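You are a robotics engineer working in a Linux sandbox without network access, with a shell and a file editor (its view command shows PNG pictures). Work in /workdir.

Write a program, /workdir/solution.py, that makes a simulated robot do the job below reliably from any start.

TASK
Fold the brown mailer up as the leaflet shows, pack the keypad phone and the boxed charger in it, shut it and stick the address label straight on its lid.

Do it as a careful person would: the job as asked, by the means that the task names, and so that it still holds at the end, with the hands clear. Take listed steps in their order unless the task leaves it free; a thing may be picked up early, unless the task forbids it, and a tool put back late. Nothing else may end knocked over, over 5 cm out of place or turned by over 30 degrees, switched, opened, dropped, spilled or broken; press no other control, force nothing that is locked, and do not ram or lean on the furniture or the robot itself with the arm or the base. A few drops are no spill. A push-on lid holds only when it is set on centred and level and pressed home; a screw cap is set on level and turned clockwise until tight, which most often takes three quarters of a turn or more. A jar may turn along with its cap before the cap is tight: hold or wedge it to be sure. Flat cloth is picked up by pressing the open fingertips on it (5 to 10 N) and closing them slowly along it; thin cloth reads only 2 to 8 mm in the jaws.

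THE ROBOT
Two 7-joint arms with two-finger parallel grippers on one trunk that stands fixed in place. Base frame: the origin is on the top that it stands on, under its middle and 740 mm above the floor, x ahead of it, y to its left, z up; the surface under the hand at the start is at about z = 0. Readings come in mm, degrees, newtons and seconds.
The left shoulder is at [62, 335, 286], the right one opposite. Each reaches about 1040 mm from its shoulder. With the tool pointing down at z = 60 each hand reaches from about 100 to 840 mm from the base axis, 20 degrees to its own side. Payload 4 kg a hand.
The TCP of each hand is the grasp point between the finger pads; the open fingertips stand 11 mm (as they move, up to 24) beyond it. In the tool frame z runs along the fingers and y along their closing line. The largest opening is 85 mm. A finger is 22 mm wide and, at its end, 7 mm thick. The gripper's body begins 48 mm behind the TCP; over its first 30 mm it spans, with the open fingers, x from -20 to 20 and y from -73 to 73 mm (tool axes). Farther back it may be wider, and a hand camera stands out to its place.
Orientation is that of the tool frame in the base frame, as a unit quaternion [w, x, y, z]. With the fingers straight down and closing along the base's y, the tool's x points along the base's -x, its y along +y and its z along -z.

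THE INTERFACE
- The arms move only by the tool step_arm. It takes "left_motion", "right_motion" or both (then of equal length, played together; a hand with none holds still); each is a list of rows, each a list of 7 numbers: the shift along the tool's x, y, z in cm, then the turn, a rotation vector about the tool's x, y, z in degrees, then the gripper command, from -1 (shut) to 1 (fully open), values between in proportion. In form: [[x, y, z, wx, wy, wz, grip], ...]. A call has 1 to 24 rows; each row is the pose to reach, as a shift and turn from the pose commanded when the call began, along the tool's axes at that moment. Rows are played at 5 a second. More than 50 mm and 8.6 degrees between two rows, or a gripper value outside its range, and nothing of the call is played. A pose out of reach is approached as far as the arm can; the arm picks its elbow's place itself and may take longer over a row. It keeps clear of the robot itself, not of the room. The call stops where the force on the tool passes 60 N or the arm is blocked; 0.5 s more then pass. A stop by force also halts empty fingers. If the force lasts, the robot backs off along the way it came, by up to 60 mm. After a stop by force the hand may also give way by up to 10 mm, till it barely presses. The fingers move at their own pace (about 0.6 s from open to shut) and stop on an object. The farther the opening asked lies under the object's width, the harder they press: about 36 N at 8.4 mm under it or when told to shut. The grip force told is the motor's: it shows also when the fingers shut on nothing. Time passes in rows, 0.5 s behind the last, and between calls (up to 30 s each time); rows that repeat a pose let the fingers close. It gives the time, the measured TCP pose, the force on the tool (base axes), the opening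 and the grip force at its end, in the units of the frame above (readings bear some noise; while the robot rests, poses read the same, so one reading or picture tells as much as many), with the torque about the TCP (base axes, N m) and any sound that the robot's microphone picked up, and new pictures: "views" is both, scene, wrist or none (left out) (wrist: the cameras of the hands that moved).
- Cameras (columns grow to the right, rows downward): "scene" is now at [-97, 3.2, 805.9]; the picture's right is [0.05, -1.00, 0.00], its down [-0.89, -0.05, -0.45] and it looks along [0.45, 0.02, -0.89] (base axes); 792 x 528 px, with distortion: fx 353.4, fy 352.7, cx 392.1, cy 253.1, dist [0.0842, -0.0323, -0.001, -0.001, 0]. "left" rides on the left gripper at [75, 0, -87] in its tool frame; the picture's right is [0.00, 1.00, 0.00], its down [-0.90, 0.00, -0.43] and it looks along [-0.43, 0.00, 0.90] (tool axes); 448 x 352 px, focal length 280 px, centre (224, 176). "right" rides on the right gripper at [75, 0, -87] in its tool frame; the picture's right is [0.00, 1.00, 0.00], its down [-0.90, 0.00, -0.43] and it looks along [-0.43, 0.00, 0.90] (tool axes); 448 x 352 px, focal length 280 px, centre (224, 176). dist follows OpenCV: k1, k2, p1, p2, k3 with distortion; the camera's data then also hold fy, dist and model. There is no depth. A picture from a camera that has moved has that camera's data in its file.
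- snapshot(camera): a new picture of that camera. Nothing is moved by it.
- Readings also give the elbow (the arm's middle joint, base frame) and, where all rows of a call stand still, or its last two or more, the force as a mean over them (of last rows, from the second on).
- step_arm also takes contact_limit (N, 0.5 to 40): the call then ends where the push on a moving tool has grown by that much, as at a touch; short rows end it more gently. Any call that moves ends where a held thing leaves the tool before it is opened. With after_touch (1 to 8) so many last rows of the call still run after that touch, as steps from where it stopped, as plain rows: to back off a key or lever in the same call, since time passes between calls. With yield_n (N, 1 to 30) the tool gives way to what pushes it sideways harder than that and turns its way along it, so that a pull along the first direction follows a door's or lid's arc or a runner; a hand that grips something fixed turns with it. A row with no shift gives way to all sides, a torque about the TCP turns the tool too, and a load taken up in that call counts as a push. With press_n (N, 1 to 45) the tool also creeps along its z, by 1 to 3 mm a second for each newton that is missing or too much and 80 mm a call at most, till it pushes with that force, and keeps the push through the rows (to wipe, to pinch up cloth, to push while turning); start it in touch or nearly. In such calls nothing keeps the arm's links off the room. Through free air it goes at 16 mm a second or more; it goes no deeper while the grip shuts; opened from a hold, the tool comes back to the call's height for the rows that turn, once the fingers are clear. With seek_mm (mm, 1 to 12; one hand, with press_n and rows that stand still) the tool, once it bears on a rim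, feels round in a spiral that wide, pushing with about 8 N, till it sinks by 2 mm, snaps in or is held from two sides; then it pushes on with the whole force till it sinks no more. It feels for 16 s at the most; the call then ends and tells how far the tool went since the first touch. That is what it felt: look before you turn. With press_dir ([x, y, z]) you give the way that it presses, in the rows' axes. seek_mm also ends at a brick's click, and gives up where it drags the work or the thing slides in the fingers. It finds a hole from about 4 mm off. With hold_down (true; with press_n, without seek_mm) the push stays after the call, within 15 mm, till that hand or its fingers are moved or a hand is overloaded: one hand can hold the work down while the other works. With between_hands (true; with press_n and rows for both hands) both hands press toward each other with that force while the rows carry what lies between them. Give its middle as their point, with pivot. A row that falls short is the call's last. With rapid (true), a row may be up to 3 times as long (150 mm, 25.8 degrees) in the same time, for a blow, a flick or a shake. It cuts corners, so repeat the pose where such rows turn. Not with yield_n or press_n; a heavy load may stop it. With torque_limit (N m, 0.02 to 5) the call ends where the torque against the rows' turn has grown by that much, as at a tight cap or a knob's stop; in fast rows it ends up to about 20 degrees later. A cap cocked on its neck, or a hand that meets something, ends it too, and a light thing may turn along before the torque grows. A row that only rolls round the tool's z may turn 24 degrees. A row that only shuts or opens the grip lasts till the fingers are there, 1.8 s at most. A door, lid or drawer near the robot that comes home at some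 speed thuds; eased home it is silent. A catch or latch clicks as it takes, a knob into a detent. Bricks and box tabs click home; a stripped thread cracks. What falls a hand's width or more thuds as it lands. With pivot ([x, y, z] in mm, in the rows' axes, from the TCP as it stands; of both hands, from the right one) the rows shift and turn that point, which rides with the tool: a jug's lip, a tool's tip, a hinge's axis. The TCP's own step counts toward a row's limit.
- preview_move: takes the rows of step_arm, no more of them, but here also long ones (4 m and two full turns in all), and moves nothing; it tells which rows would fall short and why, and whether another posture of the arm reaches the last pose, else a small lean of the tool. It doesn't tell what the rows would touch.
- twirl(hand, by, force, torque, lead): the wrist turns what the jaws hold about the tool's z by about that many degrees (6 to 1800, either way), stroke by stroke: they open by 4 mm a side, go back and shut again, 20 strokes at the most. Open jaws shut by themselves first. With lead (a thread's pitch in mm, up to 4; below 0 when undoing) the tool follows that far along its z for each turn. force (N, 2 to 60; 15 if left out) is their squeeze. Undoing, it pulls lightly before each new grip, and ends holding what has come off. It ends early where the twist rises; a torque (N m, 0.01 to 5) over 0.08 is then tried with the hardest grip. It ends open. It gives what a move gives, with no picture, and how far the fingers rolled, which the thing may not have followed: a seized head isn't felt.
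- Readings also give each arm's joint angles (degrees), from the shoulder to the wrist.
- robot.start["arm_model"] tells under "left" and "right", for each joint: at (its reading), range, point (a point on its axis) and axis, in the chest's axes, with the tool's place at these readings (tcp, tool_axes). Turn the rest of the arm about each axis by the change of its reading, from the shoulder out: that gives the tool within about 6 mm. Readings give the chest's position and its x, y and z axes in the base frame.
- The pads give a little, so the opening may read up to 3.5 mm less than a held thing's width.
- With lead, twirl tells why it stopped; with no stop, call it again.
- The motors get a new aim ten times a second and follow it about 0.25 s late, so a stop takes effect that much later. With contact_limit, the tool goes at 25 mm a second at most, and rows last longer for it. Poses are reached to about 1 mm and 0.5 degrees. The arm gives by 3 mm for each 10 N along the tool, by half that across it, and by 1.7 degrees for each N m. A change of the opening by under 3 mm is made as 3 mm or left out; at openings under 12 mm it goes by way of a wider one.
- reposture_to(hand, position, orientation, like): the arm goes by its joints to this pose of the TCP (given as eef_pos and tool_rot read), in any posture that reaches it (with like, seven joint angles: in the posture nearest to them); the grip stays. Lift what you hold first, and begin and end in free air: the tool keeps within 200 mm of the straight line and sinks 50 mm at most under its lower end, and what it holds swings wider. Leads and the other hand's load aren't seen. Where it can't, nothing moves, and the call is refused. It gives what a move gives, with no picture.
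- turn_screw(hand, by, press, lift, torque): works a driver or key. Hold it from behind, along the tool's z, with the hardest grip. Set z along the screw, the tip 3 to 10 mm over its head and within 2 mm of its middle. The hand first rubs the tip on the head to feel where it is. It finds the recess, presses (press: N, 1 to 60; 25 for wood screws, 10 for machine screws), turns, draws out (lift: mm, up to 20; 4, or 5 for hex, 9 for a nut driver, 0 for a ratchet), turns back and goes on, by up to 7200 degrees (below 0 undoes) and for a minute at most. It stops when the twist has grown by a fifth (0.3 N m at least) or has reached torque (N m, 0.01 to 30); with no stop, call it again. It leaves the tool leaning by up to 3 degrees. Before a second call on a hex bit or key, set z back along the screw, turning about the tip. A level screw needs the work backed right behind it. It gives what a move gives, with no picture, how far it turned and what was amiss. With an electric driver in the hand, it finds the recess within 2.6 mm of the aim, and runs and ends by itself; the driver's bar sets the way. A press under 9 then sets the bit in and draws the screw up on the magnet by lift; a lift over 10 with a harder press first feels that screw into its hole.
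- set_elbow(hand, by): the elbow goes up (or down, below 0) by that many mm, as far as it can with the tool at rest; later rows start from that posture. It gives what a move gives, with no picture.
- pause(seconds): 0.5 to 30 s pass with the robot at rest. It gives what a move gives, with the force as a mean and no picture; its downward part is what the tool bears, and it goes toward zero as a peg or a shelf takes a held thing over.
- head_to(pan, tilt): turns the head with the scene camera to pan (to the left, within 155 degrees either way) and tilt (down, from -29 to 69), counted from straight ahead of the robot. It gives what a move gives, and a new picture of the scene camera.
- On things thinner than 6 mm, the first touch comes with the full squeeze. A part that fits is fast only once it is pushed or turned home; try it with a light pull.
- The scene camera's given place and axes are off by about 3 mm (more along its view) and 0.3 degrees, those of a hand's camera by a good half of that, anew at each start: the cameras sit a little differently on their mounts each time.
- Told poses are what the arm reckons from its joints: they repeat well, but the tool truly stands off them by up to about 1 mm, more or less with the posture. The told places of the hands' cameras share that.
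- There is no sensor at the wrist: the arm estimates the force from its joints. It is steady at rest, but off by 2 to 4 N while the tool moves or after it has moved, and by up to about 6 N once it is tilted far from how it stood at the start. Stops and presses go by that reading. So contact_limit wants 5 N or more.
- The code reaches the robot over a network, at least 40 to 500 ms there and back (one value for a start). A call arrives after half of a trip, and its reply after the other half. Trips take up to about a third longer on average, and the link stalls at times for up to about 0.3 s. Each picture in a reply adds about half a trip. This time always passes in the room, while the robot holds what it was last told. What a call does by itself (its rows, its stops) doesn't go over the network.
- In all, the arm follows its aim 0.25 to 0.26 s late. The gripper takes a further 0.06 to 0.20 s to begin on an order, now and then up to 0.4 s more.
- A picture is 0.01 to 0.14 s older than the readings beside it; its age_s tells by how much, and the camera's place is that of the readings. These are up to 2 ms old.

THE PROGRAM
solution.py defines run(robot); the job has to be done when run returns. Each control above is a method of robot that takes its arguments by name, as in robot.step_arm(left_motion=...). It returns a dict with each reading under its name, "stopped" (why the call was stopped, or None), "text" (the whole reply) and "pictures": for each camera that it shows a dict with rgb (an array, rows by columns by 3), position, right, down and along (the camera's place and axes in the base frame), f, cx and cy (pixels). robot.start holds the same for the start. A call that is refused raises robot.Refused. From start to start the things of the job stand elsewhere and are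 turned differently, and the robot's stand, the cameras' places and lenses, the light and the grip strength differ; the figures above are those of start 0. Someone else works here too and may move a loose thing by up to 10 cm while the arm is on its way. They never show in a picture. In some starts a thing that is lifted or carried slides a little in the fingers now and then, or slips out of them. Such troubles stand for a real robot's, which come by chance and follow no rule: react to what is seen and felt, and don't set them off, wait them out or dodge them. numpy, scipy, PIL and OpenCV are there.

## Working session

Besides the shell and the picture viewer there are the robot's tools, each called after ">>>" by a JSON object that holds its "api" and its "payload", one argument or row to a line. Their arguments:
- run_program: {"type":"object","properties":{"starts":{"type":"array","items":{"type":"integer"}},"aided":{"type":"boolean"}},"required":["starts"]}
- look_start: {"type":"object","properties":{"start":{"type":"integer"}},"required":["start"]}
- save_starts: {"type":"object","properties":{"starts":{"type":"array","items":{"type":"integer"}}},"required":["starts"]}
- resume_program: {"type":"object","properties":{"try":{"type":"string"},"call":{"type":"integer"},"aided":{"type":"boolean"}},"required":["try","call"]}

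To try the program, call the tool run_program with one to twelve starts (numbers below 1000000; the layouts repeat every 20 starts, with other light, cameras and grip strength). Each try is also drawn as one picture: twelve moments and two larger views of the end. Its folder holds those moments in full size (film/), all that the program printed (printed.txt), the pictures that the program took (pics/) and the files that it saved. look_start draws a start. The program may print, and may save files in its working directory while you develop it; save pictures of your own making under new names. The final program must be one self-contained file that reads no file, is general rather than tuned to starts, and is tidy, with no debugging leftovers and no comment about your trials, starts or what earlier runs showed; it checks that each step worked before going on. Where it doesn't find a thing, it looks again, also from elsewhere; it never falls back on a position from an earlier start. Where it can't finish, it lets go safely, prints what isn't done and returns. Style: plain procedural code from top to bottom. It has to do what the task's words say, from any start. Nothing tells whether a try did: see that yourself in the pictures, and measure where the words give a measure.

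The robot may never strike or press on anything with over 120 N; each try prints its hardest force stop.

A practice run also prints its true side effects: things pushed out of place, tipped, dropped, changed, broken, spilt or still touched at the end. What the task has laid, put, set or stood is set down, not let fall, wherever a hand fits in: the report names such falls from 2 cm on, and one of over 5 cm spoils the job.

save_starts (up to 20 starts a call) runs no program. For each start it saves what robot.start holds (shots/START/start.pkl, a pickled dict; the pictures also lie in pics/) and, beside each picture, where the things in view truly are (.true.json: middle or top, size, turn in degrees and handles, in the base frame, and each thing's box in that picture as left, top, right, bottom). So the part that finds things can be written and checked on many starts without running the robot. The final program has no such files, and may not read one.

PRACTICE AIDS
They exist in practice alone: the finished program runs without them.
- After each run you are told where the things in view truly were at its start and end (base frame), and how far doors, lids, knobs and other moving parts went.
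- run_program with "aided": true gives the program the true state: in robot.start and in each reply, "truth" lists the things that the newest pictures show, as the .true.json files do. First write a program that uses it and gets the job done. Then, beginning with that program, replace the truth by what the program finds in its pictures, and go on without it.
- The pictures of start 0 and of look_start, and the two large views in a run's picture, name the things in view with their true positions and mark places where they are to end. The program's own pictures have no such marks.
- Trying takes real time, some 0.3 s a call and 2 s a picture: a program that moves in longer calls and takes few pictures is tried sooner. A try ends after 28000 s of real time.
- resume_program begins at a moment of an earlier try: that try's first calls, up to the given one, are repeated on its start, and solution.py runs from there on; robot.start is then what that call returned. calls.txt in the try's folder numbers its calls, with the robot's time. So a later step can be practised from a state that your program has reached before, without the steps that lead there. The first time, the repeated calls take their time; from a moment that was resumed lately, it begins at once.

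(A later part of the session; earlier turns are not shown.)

```bash
cd /workdir; cat dev/p3_see.py
```

```text
# -------------------------------------------------------------------- seeing

LOAD_BALLS = {"phone": [(x, 0, 22, 33) for x in (-10, 15, 40, 70)], "charger": [(0, 0, 16, 48)], "label": [(0, 0, 55, 110)]}


def robot_balls():
    """Balls (x, y, z, radius) that cover the robot as it stands, with its fingers and what they carry."""
    balls = [(-10, 0, z, 42) for z in range(0, 200, 40)]
    for hand, side in HANDS.items():
        (p, R), half = measured(hand), width(hand) / 2
        fingers = [(0, s * (half + out), reach(2 * half) - back, r) for s in (1, -1)
                   for out, back, r in ((3, 6, 14), (4, 20, 15), (8, 35, 17), (17, 50, 21), (24, 66, 24))]
        if state["load"] in LOAD_BALLS and state["source"][0] == hand:
            fingers += LOAD_BALLS[state["load"]]
        balls += [(*(p + R @ ball[:3]), ball[3]) for ball in np.r_[fingers, HAND_BALLS[4:] * [1, 1, 1, 1.15]]]
        joints = [SHOULDER * [1, side, 0], SHOULDER * [1, side, 1], vec(*state["reading"][hand + "_elbow"]), p - R[:, 2] * HAND]
        balls += [(*point, 64) for a, b in zip(joints, joints[1:]) for point in np.linspace(a, b, 9)]
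    return np.array(balls)


def white_balance(picture):
    """The colour of grey things in a camera's pictures, as logarithms."""
    colours = np.log(picture["rgb"][picture["rgb"].max(2) > 70] + 4.0)
    colours, grey = colours - colours[:, 1:2], vec(-0.01, 0, -0.1)
    for _ in range(3):
        grey = np.median(colours[np.linalg.norm(colours - grey, axis=1) < 0.16], axis=0)
    return grey


def view_of(camera, picture, mask_robot=True):
    """A picture without distortion, as maps of tints that are NaN where the robot hides the room."""
    f, centre, rgb = picture["f"], vec(picture["cx"], picture["cy"]) - 0.5, picture["rgb"].astype(np.float32)
    lens = [np.array([[f, 0, centre[0]], [0, fy, centre[1]], [0, 0, 1]]) for fy in (picture.get("fy", f), f)]
    rgb, shown = (cv2.GaussianBlur(cv2.undistort(image, lens[0], vec(*picture.get("dist", [0] * 5)), None, lens[1]), (0, 0), 0.7)
                  for image in (rgb, np.ones(rgb.shape[:2], np.float32)))
    axes = np.array([picture["right"], picture["down"], picture["along"]], float).T
    place = picture["position"] + axes @ state["mount"][camera]
    hidden = shown < 0.9
    if mask_robot:
        rays = np.dstack([*(np.mgrid[:rgb.shape[0], :rgb.shape[1]][::-1, ::2, ::2] - centre[:, None, None]),
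                          np.full(hidden[::2, ::2].shape, f)]) @ axes.T
        balls = robot_balls() - [*place, 0]
        tangents = (balls[:, :3] ** 2).sum(1) - balls[:, 3] ** 2
        cones = balls[tangents > 0, :3] / np.sqrt(tangents[tangents > 0, None])
        hidden |= np.kron((rays @ cones.T).max(2) > np.linalg.norm(rays, axis=2), np.ones((2, 2), bool))
    red, green, blue = np.moveaxis(np.log(rgb + 4) - state["grey"][camera], 2, 0)
    tints = {"brown": np.clip((red - blue - 0.26) / 0.24, -0.75, 0.25), "green": (green - red) / 0.4,
             "mat": np.clip((green - red) / 0.2 - 0.8, -0.4, 1.2) * (red - blue < 0.2), "white": blue / 0.3, "dark": -green / 0.5,
             "slate": np.clip((blue - green) / 0.08, -0.5, 1.05) - green / 2.2, "unbrown": np.clip((blue - red) / 0.3, -2, -0.3)}
    return {"place": place, "axes": axes, "f": f, "centre": centre, "camera": camera,
            **{name: np.where(hidden, np.nan, tint).astype(np.float32) for name, tint in tints.items()}}


def look(*cameras):
    return [view_of(camera, call("snapshot", camera=camera)["pictures"][camera]) for camera in cameras]


def pixels(view, points):
    local = (points - view["place"]) @ view["axes"]
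    return view["centre"] + view["f"] * local[..., :2] / np.where(local[..., 2:] > 15, local[..., 2:], np.nan)


def sample(image, at):
    """An image's values at a table of pixels; NaN outside it."""
    return cv2.remap(image, np.nan_to_num(at, nan=-9).astype(np.float32), None, cv2.INTER_LINEAR, borderValue=np.nan)


def silhouette(view, parts):
    """The mask that convex parts cover in a view, and their outlines as pairs of point numbers."""
    mask, edges = np.zeros(view["dark"].shape, np.float32), [np.zeros((0, 2), int)]
    for k, part in enumerate(pixels(view, parts).astype(np.float32)):
        ahead = np.flatnonzero(~np.isnan(part[:, 0]))
        if len(ahead) > 2:
            ring = ahead[cv2.convexHull(part[ahead], returnPoints=False)[:, 0]]
            cv2.fillConvexPoly(mask, np.int32(part[ring] * 16), 1, shift=4)
            edges.append(k * len(part) + np.c_[ring, np.roll(ring, -1)])
    return mask, np.concatenate(edges)


def edge_gaps(view, tint, shapes, mm):
    """Along the outline of the first shape: how far out the edge of a tint lies (NaN where there is none within
    mm), and how far out the outline of each other shape lies. Both are in mm at the shape's distance."""
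    mask, edges = silhouette(view, shapes[0])
    ends = pixels(view, shapes.reshape(len(shapes), -1, 3))[:, edges]
    along = ends[0, :, 1] - ends[0, :, 0]
    lengths = np.hypot(*along.T)
    stations = np.arange(2.5, lengths.sum(), 5)
    edge = np.searchsorted(lengths.cumsum(), stations)
    share = ((lengths.cumsum()[edge] - stations) / lengths[edge])[:, None]
    points, normals = ends[:, edge, 0] * share + ends[:, edge, 1] * (1 - share), along[edge, ::-1] * [1, -1] / lengths[edge, None]
    if not len(edge):
        return np.zeros(0), np.zeros((0, len(shapes) - 1))

    def across(image, steps):
        return sample(image, points[0, :, None] + normals[:, None] * np.asarray(steps)[:, None])

    scale = view["f"] / np.linalg.norm(shapes[0][0].mean(0) - view["place"])
    steps = np.arange(-1 - round(max(3, mm * scale)), 2 + round(max(3, mm * scale)))
    drop = across(view[tint], steps - 1.5) - across(view[tint], steps + 1.5)
    shown = (across(mask, [1.8, 4]).sum(1) < 0.5) & ~np.isnan(across(view[tint], [-4, 0, 4]).sum(1))
    peaks = (drop[:, 1:-1] >= drop[:, :-2]) & (drop[:, 1:-1] > drop[:, 2:]) & (drop[:, 1:-1] > 0.3)
    best = np.where(peaks, np.minimum(drop[:, 1:-1], 0.9) * (1 - 0.6 * abs(steps[1:-1]) / steps[-1]), 0).argmax(1)
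    a, b, c = (drop[np.arange(len(best)), best + i] for i in range(3))
    gaps = np.where(peaks.any(1), steps[best + 1] + 0.5 * (c - a) / np.maximum(2 * b - a - c, 1e-6), np.nan)
    return gaps[shown] / scale, ((points[1:] - points[0]) * normals).sum(2).T[shown] / scale


def fit(shape, guess, spread, views, tint, ranges=(12, 8, 4, 2.5, 2.5)):
    """Adjust a shape's values till its outline lies on the edges of a tint. Also tells, for each view, at how
    many points the outline met an edge and at how many it did not."""
    values, prior = vec(*guess), np.diag(vec(*spread) ** -2)
    for mm in ranges:
        shapes = np.array([shape(values + nudge) for nudge in np.eye(len(values) + 1)[:, 1:] / 100])
        normal, pull, matches = prior.copy(), prior @ (guess - values), []
        for view in views:
            gaps, slopes = edge_gaps(view, tint, shapes, mm)
            found = ~np.isnan(gaps + slopes.sum(1))
            weights = (0.01 if view["camera"] == "scene" else 0.1) / (1 + (1.5 * gaps[found] / mm) ** 2) ** 2
            normal += 1e4 * slopes[found].T * weights @ slopes[found]
            pull += 1e2 * slopes[found].T * weights @ gaps[found]
            matches.append((found.sum(), (~found).sum()))
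        values += np.linalg.solve(normal, pull)
    return values, np.array(matches)


def prism(corners, low, high):
    """Points round the foot and the top of a convex polygon; as many for every polygon."""
    ring = np.array([*corners, corners[0]], float)
    stations = np.sort(np.r_[:len(corners), np.linspace(0, len(corners), 26 - len(corners))[1:-1]])
    x, y = (np.interp(stations, range(len(ring)), ring[:, i]) for i in (0, 1))
    return np.concatenate([np.c_[x, y, 0 * x + z] for z in (low, high)])


def oblong(x0, x1, y0, y1):
    return [(x0, y0), (x1, y0), (x1, y1), (x0, y1)]


def aim_camera(hand, picture):
    """Find how a hand's camera sits on its mount, from where it shows the dark faces of the open finger pads."""
    (p, R), half = measured(hand), width(hand) / 2
    face = vec((12.7, -38), (12.7, -4.6), (11.4, -1.8), (8.5, -0.6), (-6.1, -0.6), (-9, -1.8), (-10.3, -4.6), (-10.3, -38))
    pads = p + np.array([prism(face + [0, reach(2 * half)], y, y)[:, [0, 2, 1]] for y in (half, -half)]) @ R.T
    view = view_of(hand, picture, mask_robot=False)
    state["mount"][hand] = fit(lambda off: pads - view["axes"] @ off, (0, 0, 0), (1.5, 1.5, 2), [view], "dark", (5, 5, 3, 2))[0]


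def panels():
    """The blank's panels, each with the panel that it hangs on, its crease (point, way out) and its outline."""
    table = {"base": (None, None, None, oblong(-98.2, 98.2, -54, 54)),
             "front wall": ("base", (0, -54), (0, -1), oblong(-94.8, 94.8, -54, -117)),
             "back wall": ("base", (0, 54), (0, 1), oblong(-94.8, 94.8, 54, 117)),
             "lid": ("back wall", (0, 117), (0, 1), oblong(-87.3, 87.3, 117, 221.4)),
             "flap": ("lid", (0, 221.4), (0, 1), [(82.5, 221.4), (82.5, 262), (77, 273.5), (65, 279),
                                                 (-65, 279), (-77, 273.5), (-82.5, 262), (-82.5, 221.4)])}
    ear = vec((94.8, 57), (144, 57), (144, 98), (120, 113), (94.8, 115))
    wing = vec((87.3, 119), (97, 120), (117, 129), (130, 144), (141, 163), (141, 196), (87.3, 215))
    for side in (1, -1):
        for name, parent, outline in (("front ear", "front wall", ear * [1, -1]), ("back ear", "back wall", ear),
                                      ("wing", "lid", wing), ("outer", "base", oblong(98.2, 161.3, -55.5, 55.5)),
                                      ("top", ("outer", side), oblong(161.3, 168.2, -55.5, 55.5)),
                                      ("inner", ("top", side), oblong(168.2, 228.5, -51, 51))):
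            outline = vec(*outline) * [side, 1]
            table[name, side] = (parent, outline[0], (side, 0), outline)
    return {name: (parent, hinge, out, prism(outline, 0, 3)) for name, (parent, hinge, out, outline) in table.items()}


PANELS = panels()


def mailer(spot, folds):
    """The panels' points with the mailer at a spot and its creases folded by these angles."""
    frames = {"base": (yawed(spot[2]), vec(spot[0], spot[1], 0))}
    for name, (parent, hinge, out, _) in list(PANELS.items())[1:]:
        (R, p), hinge, bend = frames[parent], vec(*hinge, 1.5), turn([out[1], -out[0], 0], folds.get(name, 0))
        frames[name] = R @ bend, p + R @ (hinge - bend @ hinge)
    return np.array([PANELS[name][3] @ R.T + p for name, (R, p) in frames.items()])


def search(marks, views, origins, step, yaws):
    """The best matches for a pattern of marks, each as its score (above 0 where it shows) and its spot.

    A mark is a tint with a row of points that have it and, mostly, a row of neighbours that have it less."""
    def best(origins, yaw):
        score = 0
        for view, (tint, *rows) in product(views, marks):
            values = [sample(view[tint], pixels(view, origins[:, None] + row @ yawed(yaw).T)) for row in rows]
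            score += np.nan_to_num(np.clip(values[0] - values[1] - 0.5, -1, 0.5) if rows[1:] else values[0]).mean(1)
        return score.max() / len(marks), (*origins[score.argmax(), :2], yaw)

    leads = sorted(best(origins, yaw) for yaw in yaws)[-10:]
    return sorted((max(best(grid(spot, (step, step), step / 3), spot[2] + yaws.step * share)
                       for share in (-0.4, -0.2, 0, 0.2, 0.4)) for _, spot in leads), reverse=True)


def rim(tint, x0, x1, y0, y1, z, gap, sides=range(4)):
    """The mark for the sides of an oblong that has a tint."""
    rows = [vec(*oblong(x0 + g, x1 - g, y0 + g, y1 - g)) for g in (gap, -gap)]
    return (tint, *(np.array([(*(row[i] + (row[(i + 1) % 4] - row[i]) * t), z) for i in sides for t in (0.2, 0.4, 0.6, 0.8)])
                    for row in rows))


PHONE = [(56, 16), (49, 23.5), (-49, 23.5), (-56, 16), (-56, -16), (-49, -23.5), (49, -23.5), (56, -16)]
FEEDER_TOP, LID_TOP = 75, 64
LOOKS = {"label": ("white", prism(oblong(-55, 55, -46, 46), FEEDER_TOP, FEEDER_TOP), 6, range(0, 360, 8)),
         "stuck label": ("white", prism(oblong(-55, 55, -46, 46), LID_TOP, LID_TOP), 6, range(0, 180, 6)),
         "phone": ("slate", prism(PHONE, 3, 16), 8, range(0, 180, 10)),
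         "packed phone": ("unbrown", prism(PHONE, 6, 19), 6, range(0, 180, 10)),
         "charger": ("white", prism(oblong(-37, 37, -22, 10.5), 24, 24), 6, range(0, 360, 10))}
MARKS = {"label": [rim("white", -55, 55, -46, 46, FEEDER_TOP, 5), rim("dark", -60, 60, 46, 96, FEEDER_TOP, 9)],
         "stuck label": [rim("white", -55, 55, -46, 46, LID_TOP, 4)],
         "phone": [rim("slate", -58, 58, -26, 26, 12, 10), rim("slate", -56.5, 56.5, -24, 24, 12, 3.5)],
         "packed phone": [rim("unbrown", -56.5, 56.5, -24, 24, 15, 5)],
         "charger": [rim("white", -37, 37, -22, 10.5, 24, 6), rim("green", -37, 37, 10.5, 22, 24, 5.5, [0])]}


def find_mat(views):
    """The spots that the nearly square mat may have, given that the table faces the robot."""
    marks = [rim("green", -227, 227, -227, 227, 0, 22), ("mat", grid((0, 0), (207, 207), 46))]
    score, spot = search(marks, views, grid((400, 0), (160, 320), 18), 18, range(0, 90, 4))[0]
    check(score > 0.2, "the mat was not found")
    corners = prism(oblong(-220, 220, -234, 234), 0, 0)
    return [tuple(fit(lambda v: placed(v, corners)[None], (*spot[:2], yaw), (20, 20, 20), views, "green", (24, 16, 10, 6, 4))[0])
            for yaw in wrap(spot[2] + 90 * np.arange(4)) if abs(yaw) < 65]


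def find(name, views, centre, extent, solids=()):
    """The spot of a thing within an extent round a centre and outside some solids, or None."""
    tint, points, step, yaws = LOOKS[name]
    origins, sightings = grid(centre, extent, step), []
    for score, spot in search(MARKS[name], views, origins[distance(origins, solids) > 0], step, yaws):
        for _ in range(2):
            spot, matches = fit(lambda v: placed(v, points)[None], spot, (20, 20, 20), views, tint, (9, 6, 4, 2.5))
        found, missed = matches.sum(0)
        sightings.append((convincing(score, found, missed), (found - 3 * missed) * (1 + score), tuple(spot)))
    return max(sightings)[2] if max(sightings)[0] else None


def convincing(score, found, missed):
    return score > 0.05 and found > max(3 * missed, 20, 6 / score)


def seek(name, likely):
    """Look for a thing from where the hands are, then from one place after another, the likeliest first."""
    places = sorted(grid((330, 80), (110, 500), 200)[:, :2], key=lambda place: np.linalg.norm(place - likely[:2]))
    for place in [None] + places[:8]:
        if place is not None:
            hand = "left" if place[1] > 0 else "right"
            make_way(hand, [(vec(*place, 255), tool(0), 0)])
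            travel({hand: perch(hand, place)})
        spot = find(name, look(*HANDS, "scene"), (340, 0.6 * likely[1]), (300, 520), furniture(feeder=name != "label"))
        if spot:
            state[name] = spot
            return
    raise Trouble(f"the {name} was not found")


CONTENTS = prism(oblong(-60, 60, -45, 45), 3, LID_TOP)


def brown_vote(views, more, less=None):
    """How far, from -1 to 1, the brown in the pictures bears out one shape against another or against none."""
    votes = []
    for view in views:
        mask = silhouette(view, more)[0]
        weights = 2 * mask - cv2.dilate(mask, np.ones((15, 15))) if less is None else mask - silhouette(view, less)[0]
        if less is None and len(state["locked"]) == 2:
            weights *= 1 - silhouette(view, placed(state["box"], CONTENTS)[None])[0]
        votes.append((weights * np.sign(view["brown"] + 0.25))[weights != 0])
    votes = np.concatenate(votes)
    return np.nansum(votes) / max(300, np.count_nonzero(~np.isnan(votes)))


def fit_mailer(views, spread=(5, 5, 2), proof=0.1):
    """Bring the mailer's spot and the angles of its folded creases up to date, with a fold that has just set."""
    folds, hoped = state["folds"], {**state["folds"], **state["pending"]}
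    if state["pending"] and brown_vote(views, mailer(state["box"], hoped), mailer(state["box"], folds)) > proof:
        folds = hoped
    values, matches = fit(lambda v: mailer(v[:3], dict(zip(folds, v[3:]))), (*state["box"], *folds.values()),
                          (*spread, *[5] * len(folds)), views, "brown")
    pending = {} if folds is hoped else state["pending"]
    spot, folds = tuple(values[:3]), dict(zip(folds, values[3:]))
    check(agrees(views, mailer(spot, folds), matches), "the mailer is not where it was")
    state.update(box=spot, folds=folds, pending=pending)
    parts, scene = mailer(spot, folds), views[-1]
    state["mount"]["scene"] += fit(lambda off: parts - scene["axes"] @ off, (0, 0, 0), (8, 8, 8), [scene], "brown")[0]


def agrees(views, parts, matches):
    found, missed = matches.sum(0)
    return found > max(30, 1.2 * missed) and brown_vote(views, parts) > 0.5


def locate(*hands):
    fit_mailer(look(*hands, "scene"))


def confirm(*hands):
    """Make sure that the pictures do not speak against the fold just made."""
    fit_mailer(look(*hands, "scene"), proof=-0.1)
    check(not state["pending"], f"the fold did not set: {[*state['pending']]}")


def search_mailer(views):
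    parts = [part for name, part in zip(PANELS, mailer((0, 0, 0), state["folds"])) if name[0] != "top"]
    points = np.concatenate([0.35 * part.mean(0) + 0.65 * part[:24:4] for part in parts])
    state["box"] = search([("brown", points)], views, grid((350, 60), (250, 390), 12), 12, range(0, 360, 6))[0][1]
    fit_mailer(views, (20, 20, 10))
```

```bash
cd /workdir; cat dev/p5_pack.py dev/p6_label.py dev/p7_run.py
```

```text
# -------------------------------------------------------------------- packing

SPANS = {"phone": 47, "charger": 74}


def grip_on(name, flip=0, lean=0, opening=0):
    """A grip in a thing's own frame: the phone across its width near one end, the charger across its length."""
    point, R = (vec(-30, 0, 8), tool(0)) if name == "phone" else (vec(0, 0, 10), tool(90))
    return on((0, 0, flip), tips(point, turn(R[:, 1], lean) @ R, opening or SPANS[name]))


def best_grip(name, hands, leans):
    """The room for the best grip on a loose thing, and its hand, flip and lean."""
    top = mailer((0, 0, 0), state["folds"])[..., 2].max()
    solids = furniture() + loose_solids(but=name)
    solids.append(block((*placed(state["box"], [0, 30, 0])[:2], state["box"][2]), (200, 180, top)))
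    options, bias = [], np.clip(4 + state[name][1] / 25, -10, 10)
    for hand, flip, lean in product(hands, (0, 180), leans):
        pose = on(state[name], grip_on(name, flip, lean))
        room = clearance({hand: stacked([pose, raised(pose, 100), high(pose)])}, solids).min()
        options.append((min(room, 20) - abs(lean) / 5 - abs(wrap(azimuth(pose) - 45)) / 25 + HANDS[hand] * bias, room, hand, flip, lean))
    return max(options)[1:]


def find_loose(name):
    if name not in state:
        seek(name, placed(state["mat"], [-140, 300, 0]))


def pick(name, hand, flip, lean):
    """Look at a thing from close above, grip it and lift it."""
    wide = grip_on(name, flip, lean, min(85, SPANS[name] + 17))
    make_way(hand, [on(state[name], wide)])
    back = wide[1] @ vec(20 if name == "phone" else 0, 0, -100)
    travel({hand: on(state[name], shifted(wide, back))})
    before = state.pop(name)
    spot = find(name, look(hand), before, (30, 30))
    check(spot, f"the {name} is not where it was")
    state[name] = spot = (*spot[:2], before[2] + wrap(spot[2] - before[2], 180))
    check(abs(spot[2] - before[2]) < 25, f"the {name} has turned")
    move({hand: [on(spot, shifted(wide, -wide[1][:, 2] * 40))]}, mm=30)
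    del state[name]
    move({hand: [on(spot, wide)]}, mm=8, contact_limit=12)
    grip = opened(on(spot, grip_on(name, flip, lean)), SPANS[name] - 7)
    move({hand: [grip]})
    check(abs(width(hand) - SPANS[name]) < 4, f"the fingers did not close on the {name}")
    state.update(load=name, source=(hand, grip))
    move({hand: [shifted(grip, UP * 30)]}, mm=15)


def set_down(hand, pose, opening):
    """Lower what a hand carries till it touches and let go of it. Tells how far above the pose that was."""
    check(width(hand) > SPANS[state["load"]] - 4, f"the {state['load']} slipped")
    move({hand: [opened(shifted(pose, -UP), aim(hand)[2])]}, mm=8, contact_limit=8, may_stop=True)
    check(aim(hand)[0][2] < pose[0][2] + 9, f"the {state['load']} met something on its way down")
    state["load"] = None
    move({hand: [opened(aim(hand), opening)]})


def put(name, hand, grip):
    """Stand what a hand carries on the table."""
    travel({hand: opened(shifted(grip, UP * 25), aim(hand)[2])})
    set_down(hand, grip, min(85, SPANS[name] + 14))
    move({hand: [raised(aim(hand), 100)]}, mm=25)


def park(name, keep_clear):
    """Move a loose thing to where it is clear of some points and the left hand can take it from above."""
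    _, hand, flip, lean = best_grip(name, HANDS, (0, -20, 20, -35, 35))
    grip, origins, options = grip_on(name, flip, lean), grid((370, 200), (220, 440), 20), []
    solids = furniture() + loose_solids(but=name)
    keep_clear = np.r_[keep_clear[::3], placed((410, 45, 90), outline({}))] * [1, 1, 0]
    free = np.linalg.norm(origins[:, None] - keep_clear, axis=2).min(1)
    free = np.minimum(free, within(state["mat"], origins)[:, 0] + 470)
    points = prism(oblong(-58, 58, -45, 45), 0, 0)[:24:2]
    for yaw in range(0, 360, 30):
        room = room_at(origins, yaw, points, [{hand: grip}, {hand: high(grip)}, {"left": grip_on(name, flip)}], solids)
        score = 2 * np.minimum(room, 25) + np.minimum(free - 80, 30) + np.minimum(origins[:, 1], 500) / 20
        score -= np.linalg.norm(origins[:, :2] - state[name][:2], axis=1) / 60 + abs(wrap(yaw - state[name][2])) / 40
        options.append((score.max(), (*origins[score.argmax(), :2], yaw)))
    spot = max(options)[1]
    pick(name, hand, flip, lean)
    make_way(hand, [on(spot, grip)])
    put(name, hand, on(spot, grip))
    state[name] = spot


def make_room(points):
    """Put the phone and the charger aside where they lie near any of these points."""
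    for name in SIZES:
        if name not in state["packed"]:
            find_loose(name)
            if distance(points * [1, 1, 0], [block(state[name], SIZES[name])]).min() < 15:
                park(name, points)


def lies_inside(name):
    """Whether a thing was last seen flat within the mailer's walls."""
    a, b = SIZES[name][0] / 2, SIZES[name][1] / 2
    corners = within(state["box"], placed(state[name], [(*corner, 0) for corner in oblong(-a, a, -b, b)]))
    return (abs(corners[:, :2]) < (95, 58)).all()


def fetch(name):
    """Take a thing in the left hand, from above."""
    if best_grip(name, ["left"], [0])[0] < 3:
        park(name, placed(state["box"], grid((0, 30), (150, 150), 30)))
    make_way("left", [box(grip_on("phone")), box(grip_on("charger", 180))])
    pick(name, *best_grip(name, ["left"], [0])[1:])


def look_inside(name):
    spot = find({"phone": "packed phone"}.get(name, name), look("left"), state["box"], (48, 48))
    check(spot, f"the {name} does not show in the mailer")
    state[name] = spot
    check(lies_inside(name), f"the {name} is not inside the mailer")


def pack_phone():
    """Lay the phone in the mailer and push it against the back wall."""
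    find_loose("phone")
    if not lies_inside("phone"):
        fetch("phone")
        down = opened(swung(shifted(grip_on("phone"), vec(0, 1, 3.5)), vec(56, 0, 3), [0, 1, 0], 8), aim("left")[2])
        funnel = [shifted(raised(down, 130), vec(0, v, z)) for v, z in ((-38, -10), (-22, -32), (0, -48))]
        approach({"left": shifted(funnel[0], vec(150, 0, 10))})
        move({"left": [box(pose) for pose in funnel]})
        set_down("left", box(down), 52)
        move({"left": [box(opened(pose, 52)) for pose in funnel[::-1]]}, mm=20)
    state.pop("phone", None)
    travel({"left": box(tips([0, -37, 110], tool(FRONT)))})
    look_inside("phone")
    u, v, _ = within(state["box"], [*state["phone"][:2], 0])
    if v < 24:
        move({"left": [box(tips([u, -37, z], tool(FRONT, 0, 11))) for z in (75, 9)]}, mm=15)
        move({"left": [box(tips([u, -3.5, 9], tool(FRONT)))]}, mm=6)
        move({"left": [box(tips([u, v, z], tool(FRONT))) for v, z in ((-15, 12), (-15, 80), (-37, 110))]}, mm=25)
        look_inside("phone")
    check(within(state["box"], [*state["phone"][:2], 0])[1] > 21, "the phone leaves no room for the charger")
    state["packed"].append("phone")


def pack_charger():
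    """Lay the charger in the mailer, in front of the phone."""
    find_loose("charger")
    if not lies_inside("charger"):
        fetch("charger")
        down = opened(shifted(grip_on("charger", 180), vec(0, -20.5, 3.5)), aim("left")[2])
        approach({"left": shifted(raised(down, 130), vec(150, -15, 0))})
        move({"left": [box(raised(down, z)) for z in (130, 100)]})
        set_down("left", box(down), 82)
        move({"left": [raised(aim("left"), 130)]}, mm=20)
        look_inside("charger")
    state["packed"].append("charger")


# ------------------------------------------------------------------- shutting

def closer(lid, flap, lean, behind=35, opening=None):
    """The pose with one fingertip on the lid, so far behind its front edge, and the other on the tuck flap.

    lid is the lid's angle from upright and flap the tuck flap's angle against it."""
    (c, s), (cf, sf), R = cos_sin(lid), cos_sin(lid + flap), tool(0, 0, -lean)
    corner = vec(-25, 54, 64.6) + vec(0, -s, c) * 104.4
    on_lid = corner - vec(0, -s, c) * behind + vec(0, c, s) * 1.5
    forward = R[:, 1] * -np.sign(R[1, 1])
    if opening is None:
        opening = ((corner - on_lid) @ vec(0, cf, sf) + 1.5) / (forward @ vec(0, cf, sf))
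    return tips(on_lid + forward * opening / 2, R, opening)


RIM_HOLD = tips([99.7, -5, 66], tool(FRONT, 35))
BEHIND_LID = shifted(closer(-28, 82, -22, 22, 85), vec(0, 12, 0))


def arrange_for_packing():
    """Bring the mailer to where it can be packed, shut and labelled."""
    def label_room(origins, yaw):
        return np.max([lay[0] for lay in label_lays(origins, yaw, picks)], axis=0) + max(0, 30 - picks[0][0])

    picks = label_picks()
    stances = [{"left": pose} for pose in (grip_on("phone"), high(grip_on("phone")), tips([150, -37, 110], tool(FRONT)))]
    stances += [{"left": RIM_HOLD, "right": pose}
                for pose in (BEHIND_LID, high(BEHIND_LID), closer(43, 82, -32, 50), closer(77, 117, 24, 50))]
    arrange(90, stances, label_room)


def tuck_lid():
    """Bring the lid down with one finger, while the other bends the tuck flap in behind the front wall."""
    way = [closer(lid, 82, lean, behind, 85) for lid, lean, behind in
           ((-15, -22, 25), (0, -22, 30), (15, -24, 37), (30, -27, 44), (43, -32, 50))]
    move({"right": [box(pose) for pose in [BEHIND_LID, *way, closer(43, 82, -32, 50, 65)]]}, mm=15)
    for flap, lean in ((82, -17), (100, -12), (117, -8)):
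        move({"right": [box(closer(43, flap, lean, 50))]}, mm=10, degrees=4)
    for lid, lean in ((56, 5), (68, 16), (77, 24)):
        move({"right": [box(closer(lid, 117, lean, 50))]}, mm=5)
    for lid, lean, behind, opening in ((79, 12, 50, 60), (81, 0, 48, 64), (86, -10, 40, 55), (92, -10, 25, 40)):
        move({"right": [box(closer(lid, 90, lean, behind, opening))]}, mm=6)
    move({"right": [shifted(aim("right"), -UP * 8)]}, mm=3)
    move({"right": [box(tips([-25, -42, 125], tool(0)))]}, mm=20)


def shut():
    """Tuck the lid in and press it home till it stays."""
    approach({"left": shifted(RIM_HOLD, vec(12, 0, 20)), "right": shifted(BEHIND_LID, vec(0, 20, 70))})
    move({"left": [box(RIM_HOLD), box(shifted(RIM_HOLD, vec(-3, 0, -12)))]}, mm=6)
    if angle("lid") < 70:
        tuck_lid()
    state["pending"] = {"lid": 90, "flap": 89}
    move({"right": [box(tips([-25, -42, z], tool(0))) for z in (125, 100)]})
    move({"right": [box(tips([-25, -42, z], tool(0))) for z in (62, 50)]}, mm=4)
    pause(10)
    move({"right": [box(tips([-25, -42, 130], tool(0)))]}, mm=15)
    move({"left": [box(shifted(RIM_HOLD, vec(50, 0, 40)))]}, mm=20)
    confirm(*HANDS)
    check(angle("lid") > 86, "the lid stands ajar")


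# ------------------------------------------------------------------ the label

LABEL_PLACE = 8


def corner_grip(style, lean, height, rise=0, back=0, deeper=0, opening=0):
    """A pose, in the label's frame, for the pinch on a corner of its free edge.

    The corner is bent up so that the hand leans by lean; the rest of the label rises by rise from its far edge.
    The under finger stands back from the corner by back, and deeper along it."""
    corner, camera, skew = style
    R = turn([1, 0, 0], lean) @ turn([0, 1, 0], skew * corner) @ tool(camera)
    (c, s), (cr, sr), slant = cos_sin(lean), cos_sin(rise), cos_sin(skew)[1]
    bend = vec(corner * (40 - 10 * slant), 46 - 61.3 * cr, height + 61.3 * sr)
    return tips(bend + vec(0, -s, c) * (8 + 11 * slant - deeper) + vec(0, c, s) * (opening / 2 - back), R, opening)


def scoop_corner(style, lean):
    """The way down in front of the label's free edge and up under its corner."""
    deeper = max(0, 20 - 30.7 * cos_sin(lean)[1])
    steps = (40, -35, 56), (40, deeper, 56), (26, deeper, 44), (16, deeper / 4, 28), (6, 0, 13), (0, 0, 0)
    return [on(state["label"], corner_grip(style, lean, FEEDER_TOP, 0, *step)) for step in steps]


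def label_picks():
    """The hands, styles and leans in which the label is best taken from its feeder, each with its score."""
    def score(lean):
        way = scoop_corner(style, lean)
        room = clearance({hand: stacked(way + [raised(way[0], 200)])}, furniture(feeder=False)).min()
        return min(room, 40) - abs(lean - 35) / 5

    picks = []
    for hand, *style in product(HANDS, (-1, 1), (0, 180), (0, 15, 30, 45, 60)):
        lean = max((25, 35, 45, 55), key=score)
        picks.append((score(lean) - style[2] / 10, hand, style, lean))
    return sorted(picks, reverse=True)[:8]


def label_lays(origins, yaw, picks):
    """Every way of taking and laying the label, with its score for a mailer at each of many origins."""
    lays = []
    for (score, hand, style, lean), flip, laying in product(picks, (0, 180), (20, 30)):
        laid, hanging = corner_grip(style, laying, LID_TOP), corner_grip(style, laying, LID_TOP + 45, 90 - laying)
        poses = [on((LABEL_PLACE, 0, flip), pose) for pose in (laid, hanging, shifted(laid, vec(0, -40, 50)))]
        room = room_at(origins, yaw, vec([0, 0, 0]), [{hand: pose} for pose in poses], furniture())
        lays.append((np.minimum(score, room) + (score + np.minimum(room, 40) + laying / 2 - 60) / 10, hand, style, lean, flip, laying))
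    return lays


def look_at_label(views):
    spot = find("label", views, state["label"], (30, 30))
    if spot is None or abs(wrap(spot[2] - state["label"][2])) > 20:
        seek("label", state["label"])
        raise Trouble("the label was not where it had been")
    state["label"] = spot


def peel_label(hand, style, lean):
    """Pinch a corner of the label and roll it about its far side till the feeder lets go of it."""
    above = perch(hand, state["label"][:2])
    make_way(hand, [above, *scoop_corner(style, lean)])
    travel({hand: above})
    look_at_label(look(hand))
    way = scoop_corner(style, lean)
    travel({hand: way[0]})
    move({hand: way[1:-1]}, mm=6)
    move({hand: way[-1:]})
    check(width(hand) > 0.1, "the fingers did not close on the label")
    slack, far_edge = force(hand), placed(state["label"], [-55 * style[0], 0, FEEDER_TOP])
    axis = yawed(state["label"][2]) @ vec(0, -style[0], 0)
    for degrees in (1.5, 3, 4.5, 6, 9):
        move({hand: [swung(way[-1], far_edge, axis, degrees)]}, mm=3)
    check(np.linalg.norm(force(hand) - slack) < 9, "the feeder did not let go of the label")
    state.update(load="label", source=(hand, way[-1]))
    move({hand: [shifted(way[-1], UP * 45), raised(way[-1], 200)]}, mm=25)


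def lowered(spot, height, share=0):
    """The pose that holds the label with its far edge on a top, and the rest of it risen by a share of the most."""
    _, style, _, _, laying = state["lay"]
    return on(spot, corner_grip(style, laying, height, share * (90 - laying)))


def let_down(spot, height):
    """Let the hanging label down on a top, from its far edge to the pinched corner, and slip the fingers off it."""
    hand, state["load"] = state["lay"][0], None
    move({hand: [lowered(spot, height + 10, 1)]})
    move({hand: [lowered(spot, height, share) for share in np.linspace(1, 0, 8)] + [lowered(spot, height - 2.5)]}, mm=6)
    move({hand: [opened(aim(hand), 14)]})
    move({hand: [shifted(aim(hand), yawed(spot[2]) @ vec(0, -40, 20))]}, mm=5)


def lay_label():
    """Take the label from its feeder and lay it on the lid."""
    def target():
        return (*placed(state["box"], [LABEL_PLACE, 0, 0])[:2], state["box"][2] + state["lay"][3])

    if state["load"] != "label":
        lays = label_lays(vec([*state["box"][:2], 0]), state["box"][2], label_picks())
        state["lay"] = max(lays, key=lambda lay: lay[0])[1:]
        peel_label(*state["lay"][:3])
    hand = state["lay"][0]
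    make_way(hand, [lowered(target(), LID_TOP)])
    travel({hand: lowered(target(), LID_TOP + 30, 1)})
    locate(*HANDS)
    check(width(hand) > 0.1, "the label slipped")
    let_down(target(), LID_TOP)


def press_label():
    """Press the label down at nine points, and see that it lies straight and wholly on the lid."""
    def seen():
        travel({hand: box(tips([LABEL_PLACE, 0, 150], R))})
        spot = find("stuck label", look(hand), state["box"], (40, 40))
        check(spot, "the label does not show on the lid")
        return (*within(state["box"], [*spot[:2], 0])[:2], wrap(spot[2] - state["box"][2], 180))

    hand, R = max(product(HANDS, map(tool, (FRONT, 0, 180))), key=lambda option: min(
        30, clearance({option[0]: stacked([box(tips([u, v, 70], option[1])) for u in (-40, 50) for v in (-35, 35)])},
                      furniture()).min()) + 5 * (option[0] == state["lay"][0]) + 5 * box(tips(UP, option[1]))[1][0, 0])
    make_way(hand, [box(tips([LABEL_PLACE, 0, 70], R))])
    spot = seen()
    for point in placed(spot, grid((0, 0), (37, 37), 37) * [1, 0.83, 0]):
        heights = 100, LID_TOP + 6, LID_TOP + point[1] / 24 - 6, LID_TOP + point[1] / 24 - 6, 100
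        move({hand: [box(tips(point + UP * z, R)) for z in heights]}, mm=15)
    u, v, yaw = seen()
    state["labelled"] = abs(yaw) < 5 and abs(u) < 30 and abs(v) < 8


# -------------------------------------------------------------------- the job

def wake(robot):
    state.clear()
    state.update(robot=robot, reading=robot.start, folds={}, pending={}, locked=[], packed=[], load=None, clicks=0, labelled=False)
    state["aim"] = {hand: (*measured(hand), min(85, width(hand))) for hand in HANDS}
    state["grey"] = {camera: white_balance(picture) for camera, picture in robot.start["pictures"].items()}
    state["mount"] = {camera: np.zeros(3) for camera in state["grey"]}
    for hand in HANDS:
        aim_camera(hand, robot.start["pictures"][hand])


def survey():
    """Find the walls from the mat, then the blank, the label, the phone and the charger."""
    if "walls" not in state:
        rooms = {mat: clearance(state["aim"], walls(mat), joints=False) for mat in find_mat(look(*HANDS, "scene"))}
        state["walls"] = [wall for mat, room in rooms.items() if room >= min(-20, max(rooms.values())) for wall in walls(mat)]
    rest()
    views = look(*HANDS, "scene")
    search_mailer(views)
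    mats = find_mat(views)
    seek("label", vec(*mats[0]) + [-130, -300, 0])
    state["mat"] = min(mats, key=lambda mat: within(mat, [*state["label"][:2], 0])[1])
    state["walls"] = walls(state["mat"])
    for name in SIZES:
        find_loose(name)


def withdraw():
    """Put back what is carried, open the fingers and draw them back. Only the label is kept in the hand."""
    if state["load"] in SIZES and width(state["source"][0]) > SPANS[state["load"]] - 4:
        put(state["load"], *state["source"])
    keeper = state["lay"][0] if state["load"] == "label" else None
    if keeper is None or width(keeper) < 0.1:
        keeper = state["load"] = None
    for hand in sorted(HANDS, key=lambda hand: np.linalg.norm(force(hand))):
        if hand != keeper and high(aim(hand))[0][2] > aim(hand)[0][2] + 1:
            move({hand: [opened(aim(hand), min(85, width(hand) + 14) if width(hand) > 0.1 else 0)]}, may_stop=True)
            way = [shifted(aim(hand), -aim(hand)[1][:, 2] * 75)]
            if state["locked"] and within(state["box"], way[0][0])[1] < 0:
                way.append(shifted(way[0], yawed(state["box"][2]) @ vec(0, -25, 0)))
            move({hand: way}, mm=20, may_stop=True)


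def recover():
    """After a trouble: let go, and find the mailer afresh from above."""
    withdraw()
    if "mat" in state:
        if not state["load"]:
            rest()
        views = look(*HANDS, "scene")
        try:
            fit_mailer(views)
        except Trouble:
            search_mailer(views)


def give_up():
    """Let go of everything; a label that is still in the hand goes back on its feeder."""
    try:
        withdraw()
        if state["load"] == "label":
            travel({state["lay"][0]: lowered(state["label"], FEEDER_TOP + 30, 1)})
            let_down(state["label"], FEEDER_TOP)
    except Trouble as trouble:
        print(f"The hands could not be cleared: {trouble}.")


def attempt(step):
    for tried in range(TRIES):
        try:
            if tried:
                recover()
            return step()
        except Trouble as trouble:
            if tried == TRIES - 1:
                raise
            print(f"Trying again: {trouble}")


TRIES = 5
STEPS = [("finding the things", survey), ("raising one end", raise_first_end), ("raising the other end", raise_second_end),
         ("raising the lid", raise_lid), ("folding the back wall", fold_back_wall),
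         ("folding one side", lambda: fold_side(-1)), ("folding the other side", lambda: fold_side(1)),
         ("placing the mailer", arrange_for_packing), ("packing the phone", pack_phone),
         ("packing the charger", pack_charger), ("shutting the lid", shut),
         ("laying the label", lay_label), ("pressing the label", press_label), ("clearing the hands", rest)]


def run(robot):
    wake(robot)
    for number, (_, step) in enumerate(STEPS):
        try:
            attempt(step)
        except Trouble as trouble:
            print(f"Stopped: {trouble}. Not done: {', '.join(name for name, _ in STEPS[number:])}.")
            give_up()
            return
    print("Done." if state["labelled"] else "Not done: the label is on the lid, but not straight within its edges.")
```

```bash
cd /workdir; cat dev/dbg.py; cat dev/x3.py; cat dev/res2.py; cat dev/lg.sh; ls runs | tail -30
```

```text
import sys,time,pickle,gzip,base64,builtins
np.set_printoptions(precision=1,suppress=True,linewidth=250)
LOG=open('log.txt','w'); TR={}; D={'n':0}
def log(*a):
    LOG.write(' '.join(' '.join(str(x) for x in a).split())+'\n'); LOG.flush()
def print(*a): log('!!',*a); builtins.print(*a)
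LOW={'call','move','fly','swing','cross','fly_if_apart','travel','pause','<lambda>','<genexpr>','who','approach','make_way','look','locate','confirm','fit_mailer','agrees','convincing','find','look_at_side','safe_rows','straighten','through'}
def who():
    f=sys._getframe(); tr=''
    while f.f_code.co_name in LOW:
        if f.f_code.co_name=='travel': tr='>'
        f=f.f_back
    return tr+f.f_code.co_name
def frozen(): return {k:({a:b for a,b in v.items() if a not in('pictures','text','truth')} if k=='reading' else v) for k,v in state.items() if k!='robot'}
_call=call
def call(control,**k):
    D['n']+=1; n=D['n']
    r=_call(control,**k)
    for e in r.get('truth') or []: TR[e['name'].replace('brown mailer ','')]=e; D.setdefault('fresh',set()).add(e['name'].replace('brown mailer ',''))
    if control=='snapshot':
        pickle.dump({**{k:v for k,v in r.items() if k!='text'},**frozen(),'who':who()},gzip.open(f"look{n:03d}.pkl",'wb',1)); return r
    extra=[l[:150] for l in r.get('text','').split('\n') if l and not l.startswith(('time','left_','right_','chest','head','left joints','right joints','stops so far','hardest'))]
    s=f"m{n} {who()} t{r['time']:.0f}"
    for h in HANDS:
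        if h+'_motion' in k or k.get('hand')==h:
            p,R=measured(h); b=state.get('box',(0,0,0)); s+=f" {h[0].upper()}{'^' if 'by' in k else '~' if 'hand' in k else ''}{within(b,p+R[:,2]*reach(width(h))).round()} F{(force(h)@yawed(b[2])).round()} w{width(h)} e{elbow_drift(h):.0f}"
    log(s.replace('. ',' ').replace('.]',']'))
    if extra: log(f'!! m{n}',who(),extra)
    return r
TN={'flap':'tuck flap','wing':'lid wing','outer':'outer wall','top':'wall top','inner':'inner wall'}
def tname(k): return TN.get(k,k) if isinstance(k,str) else ('right ' if k[1]>0 else 'left ')+TN.get(k[0],k[0])
def short(k): return ''.join(w[0] for w in tname(k).split()).upper()
def terr(spot,n,period=360):
    e=TR.get(n)
    return '' if not e else 'err'+str(vec(spot[0]-e['centre'][0],spot[1]-e['centre'][1],wrap(spot[2]-e['yaw'],period)))
_vote=brown_vote
def brown_vote(views,more,less=None):
    v=_vote(views,more,less); D['v']=D.get('v','')+f" {'A' if less is None else 'V'}{v:.2f}"; return v
_agrees=agrees
def agrees(views,parts,matches):
    D['v']=D.get('v','')+' '+'/'.join(f'{a}:{b}' for a,b in matches); return _agrees(views,parts,matches)
_fm=fit_mailer
def fit_mailer(views,*a,**k):
    D['v']=''
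    try: _fm(views,*a,**k)
    finally:
        fr=D.get('fresh',())
        log(f"L{D['n']}",who(),vec(*state['box']).round(),terr(state['box'],'brown mailer') if 'brown mailer' in fr else '',D['v'],' '.join(f"{short(k)}{v:.0f}"+(f"/{TR[tname(k)]['now']:.0f}" if tname(k) in fr and abs(TR[tname(k)]['now']-v)>3 else '') for k,v in state['folds'].items()),
          ' '.join(f"?{short(k)}={TR[tname(k)]['now']:.0f}" for k in PANELS if k not in state['folds'] and tname(k) in fr and abs(TR[tname(k)].get('now',0))>4)); D['fresh']=set()
_conv=convincing
def convincing(score,a,b):
    D['c'].append((_conv(score,a,b),(a-3*b)*(1+score),f"{score:.2f} {a}:{b}")); return D['c'][-1][0]
_find=find
def find(name,*a):
    D['c']=[]; r=_find(name,*a); log(f"F{D['n']}",who(),name,r and vec(*r).round(),max(D['c'])[2],r and terr(r,{'phone':'keypad phone','charger':'boxed charger','label':'address label','stuck label':'address label','packed phone':'keypad phone'}.get(name),180)); return r
_slide=slide
def slide(goal,*a): log('== slide',vec(*goal)); _slide(goal,*a)
_attempt=attempt
def attempt(step):
    i=[s for _,s in ALL].index(step); log(f"== STEP {i} {ALL[i][0]} after call {D['n']}"); pickle.dump((D['n'],frozen()),open(f'state{i}.pkl','wb')); _attempt(step)
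ALL=list(STEPS)
TRIES=3
def T(tag,cam='scene',*names):
    D['fresh']=set(); call('snapshot',camera=cam); e=TR.get('brown mailer')
    log(f"T{D['n']}",tag,' '.join(f"{short(k)}{TR[tname(k)]['now']:.0f}" for k in PANELS if tname(k) in D['fresh'] and abs(TR[tname(k)].get('now',0))>4),terr(state['box'],'brown mailer'))

_move=move
def move(ways,*a,**k):
    r=_move(ways,*a,**k); f=sys._getframe(1).f_code.co_name
    for h in ways:
        if f=='through' and aim(h)[2]<10: T(f"roll g{state['reading'][h+'_gripper_force']}",h)
    return r
def TT(tag): T(tag,'scene')
def drive():
    side,end=-1,1; hand=hand_at(side); name=("back ear",side)
    state['folds'].update({("back ear",1):-20,name:-20})
    R = tool(FRONT, 48 * side, -8); behind=30
    start = shifted(ear_pusher(side, end, 0, R), vec(0, behind * end, 0))
    outside = shifted(start, vec(45 * side, 0, 5))
    beside = shifted(outside, vec(0, -(61 + behind) * end, 15))
    fly({hand: [box(beside)]}); TT('beside')
    move({hand: [box(outside),box(start)]}, mm=25); TT('start')
    for A in ((0,20,40,60),(80,100),(120,),(140,),(150,),(160,)):
        move({hand: [box(ear_pusher(side, end, a, R)) for a in A]}, mm=25); TT(f'ear{A[-1]}')
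    pause(3); TT('held')
    move({hand: [box(ear_pusher(side, end, a, R)) for a in (135, 110, 85)] + [box(beside)]}, mm=25); TT('left')
    state["pending"] = {name: 90}
    look_at_side(side); raise_side(side); TT('raised')
    R=tool(FRONT, 20 * side)
    fly({hand: [box(tips([u * side, v, 128], R)) for u, v in ((215, 60), (200, 140), (112, 140))]}); TT('behind')
    for v in (66,56,46):
        move({hand: [box(tips([112 * side, v, 128], R))]}, mm=18); TT(f'nudge{v}')
    move({hand: [box(tips([112 * side, 110, 128], R))]}, mm=18); TT('nudged')
    fly({hand: [box(tips([u * side, v, 128], R)) for u, v in ((200, 125), (215, 60))]})
    fly({hand: [box(tips([250 * side, -8, z], tool(FRONT, 25 * side))) for z in (110, 35)]}); TT('ready')
    steps = (20, 15, 25), (32, 25, 25), (46, 35, 25), (60, 40, 20), (72, 42, 14, 20), (84, 44, 7, 40), (93, 48, 0, 62)
    for part in (steps[:3],steps[3:5],steps[5:]):
        move({hand: [box(roller(side, *step)) for step in part]}, mm=25); TT(f'roll{part[-1][0]}')
    move({hand: [box(roller(side, 93, bend, 0, 62)) for bend in (66, 82)]}, mm=10); TT('level')
    for step in ((53, 113, 60),(54, 104, 50), (59, 102, 39), (66, 101, 29), (72, 100, 19), (84, 100, 19),(92.2,97.2,19)):
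        move({hand: [box(astride(side, *step))]}, mm=6, may_stop=True); T(f'{step}',hand)
    move({hand: [box(astride(side, 92.2,97.2,-2))]}, mm=4, may_stop=True); T('dragged',hand)
    move({hand: [box(astride(side, 82,108,2))]}, may_stop=True); T('opened',hand)
# res2.py CODEFILE RUN:N ... : build a solution that resumes at snapshot N (or step sN) of any of these runs, then runs CODEFILE's drive()
import sys,pickle,base64,subprocess,glob,gzip
S={}
for a in sys.argv[2:]:
    g,n=a.split(':'); d=sorted(glob.glob(f'/workdir/runs/{g}'))[-1]
    if n[0]=='s': i=int(n[1:]); n,s=pickle.load(open(f'{d}/state{i}.pkl','rb'))
    else:
        i=None; n=int(n); r=pickle.load(gzip.open(f'{d}/look{n:03d}.pkl')); s={k:r[k] for k in r if k in ('reading','folds','pending','packed','locked','load','clicks','labelled','aim','grey','mount','walls','box','mat','label','phone','charger','source','lay','lost')}
    S[tuple(s['reading']['left_eef_pos'])+tuple(s['reading']['right_eef_pos'])]=(n,i,s); print('resume',d.split('/')[-1],'call',n)
open('/workdir/dev/drv.py','w').write(f'''
def wake(robot):
    S=pickle.loads(base64.b64decode({base64.b64encode(pickle.dumps(S))!r}))
    D['n'],D['i'],s=S[min(S,key=lambda k:np.linalg.norm(vec(*k)-[*robot.start['left_eef_pos'],*robot.start['right_eef_pos']])) if len(S)>1 else [*S][0]]; state.update(s,robot=robot)
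def run(robot,_run=run):
    wake(robot)
    try: drive()
    except Trouble as t: print('TROUBLE',t)
def steps(a,b=13):
    for _,s in ALL[a:b+1]: attempt(s)
''')
subprocess.run(['/workdir/dev/mk.sh','dev/drv.py',sys.argv[1]])
#!/bin/bash
# lg.sh RUNGLOB [pattern]
for d in /workdir/runs/$1; do echo "#### $(basename $d)"; grep -E "${2:-^(!!|==|L|F)}" $d/log.txt | sed -E 's/\[ +/[/g; s/\.( |\])/\1/g; s/  +/ /g' | cut -c1-${3:-210}; done; date
050_start143
050_start144
050_start145
050_start146
050_start147
050_start148
050_start149
051_start145
052_start145
053_start150
053_start152
053_start155
053_start157
053_start158
053_start159
053_start165
053_start167
054_start159
055_start165
056_start180
056_start181
056_start185
056_start186
056_start190
056_start192
056_start197
056_start199
057_start5
058_start5
059_start199
```

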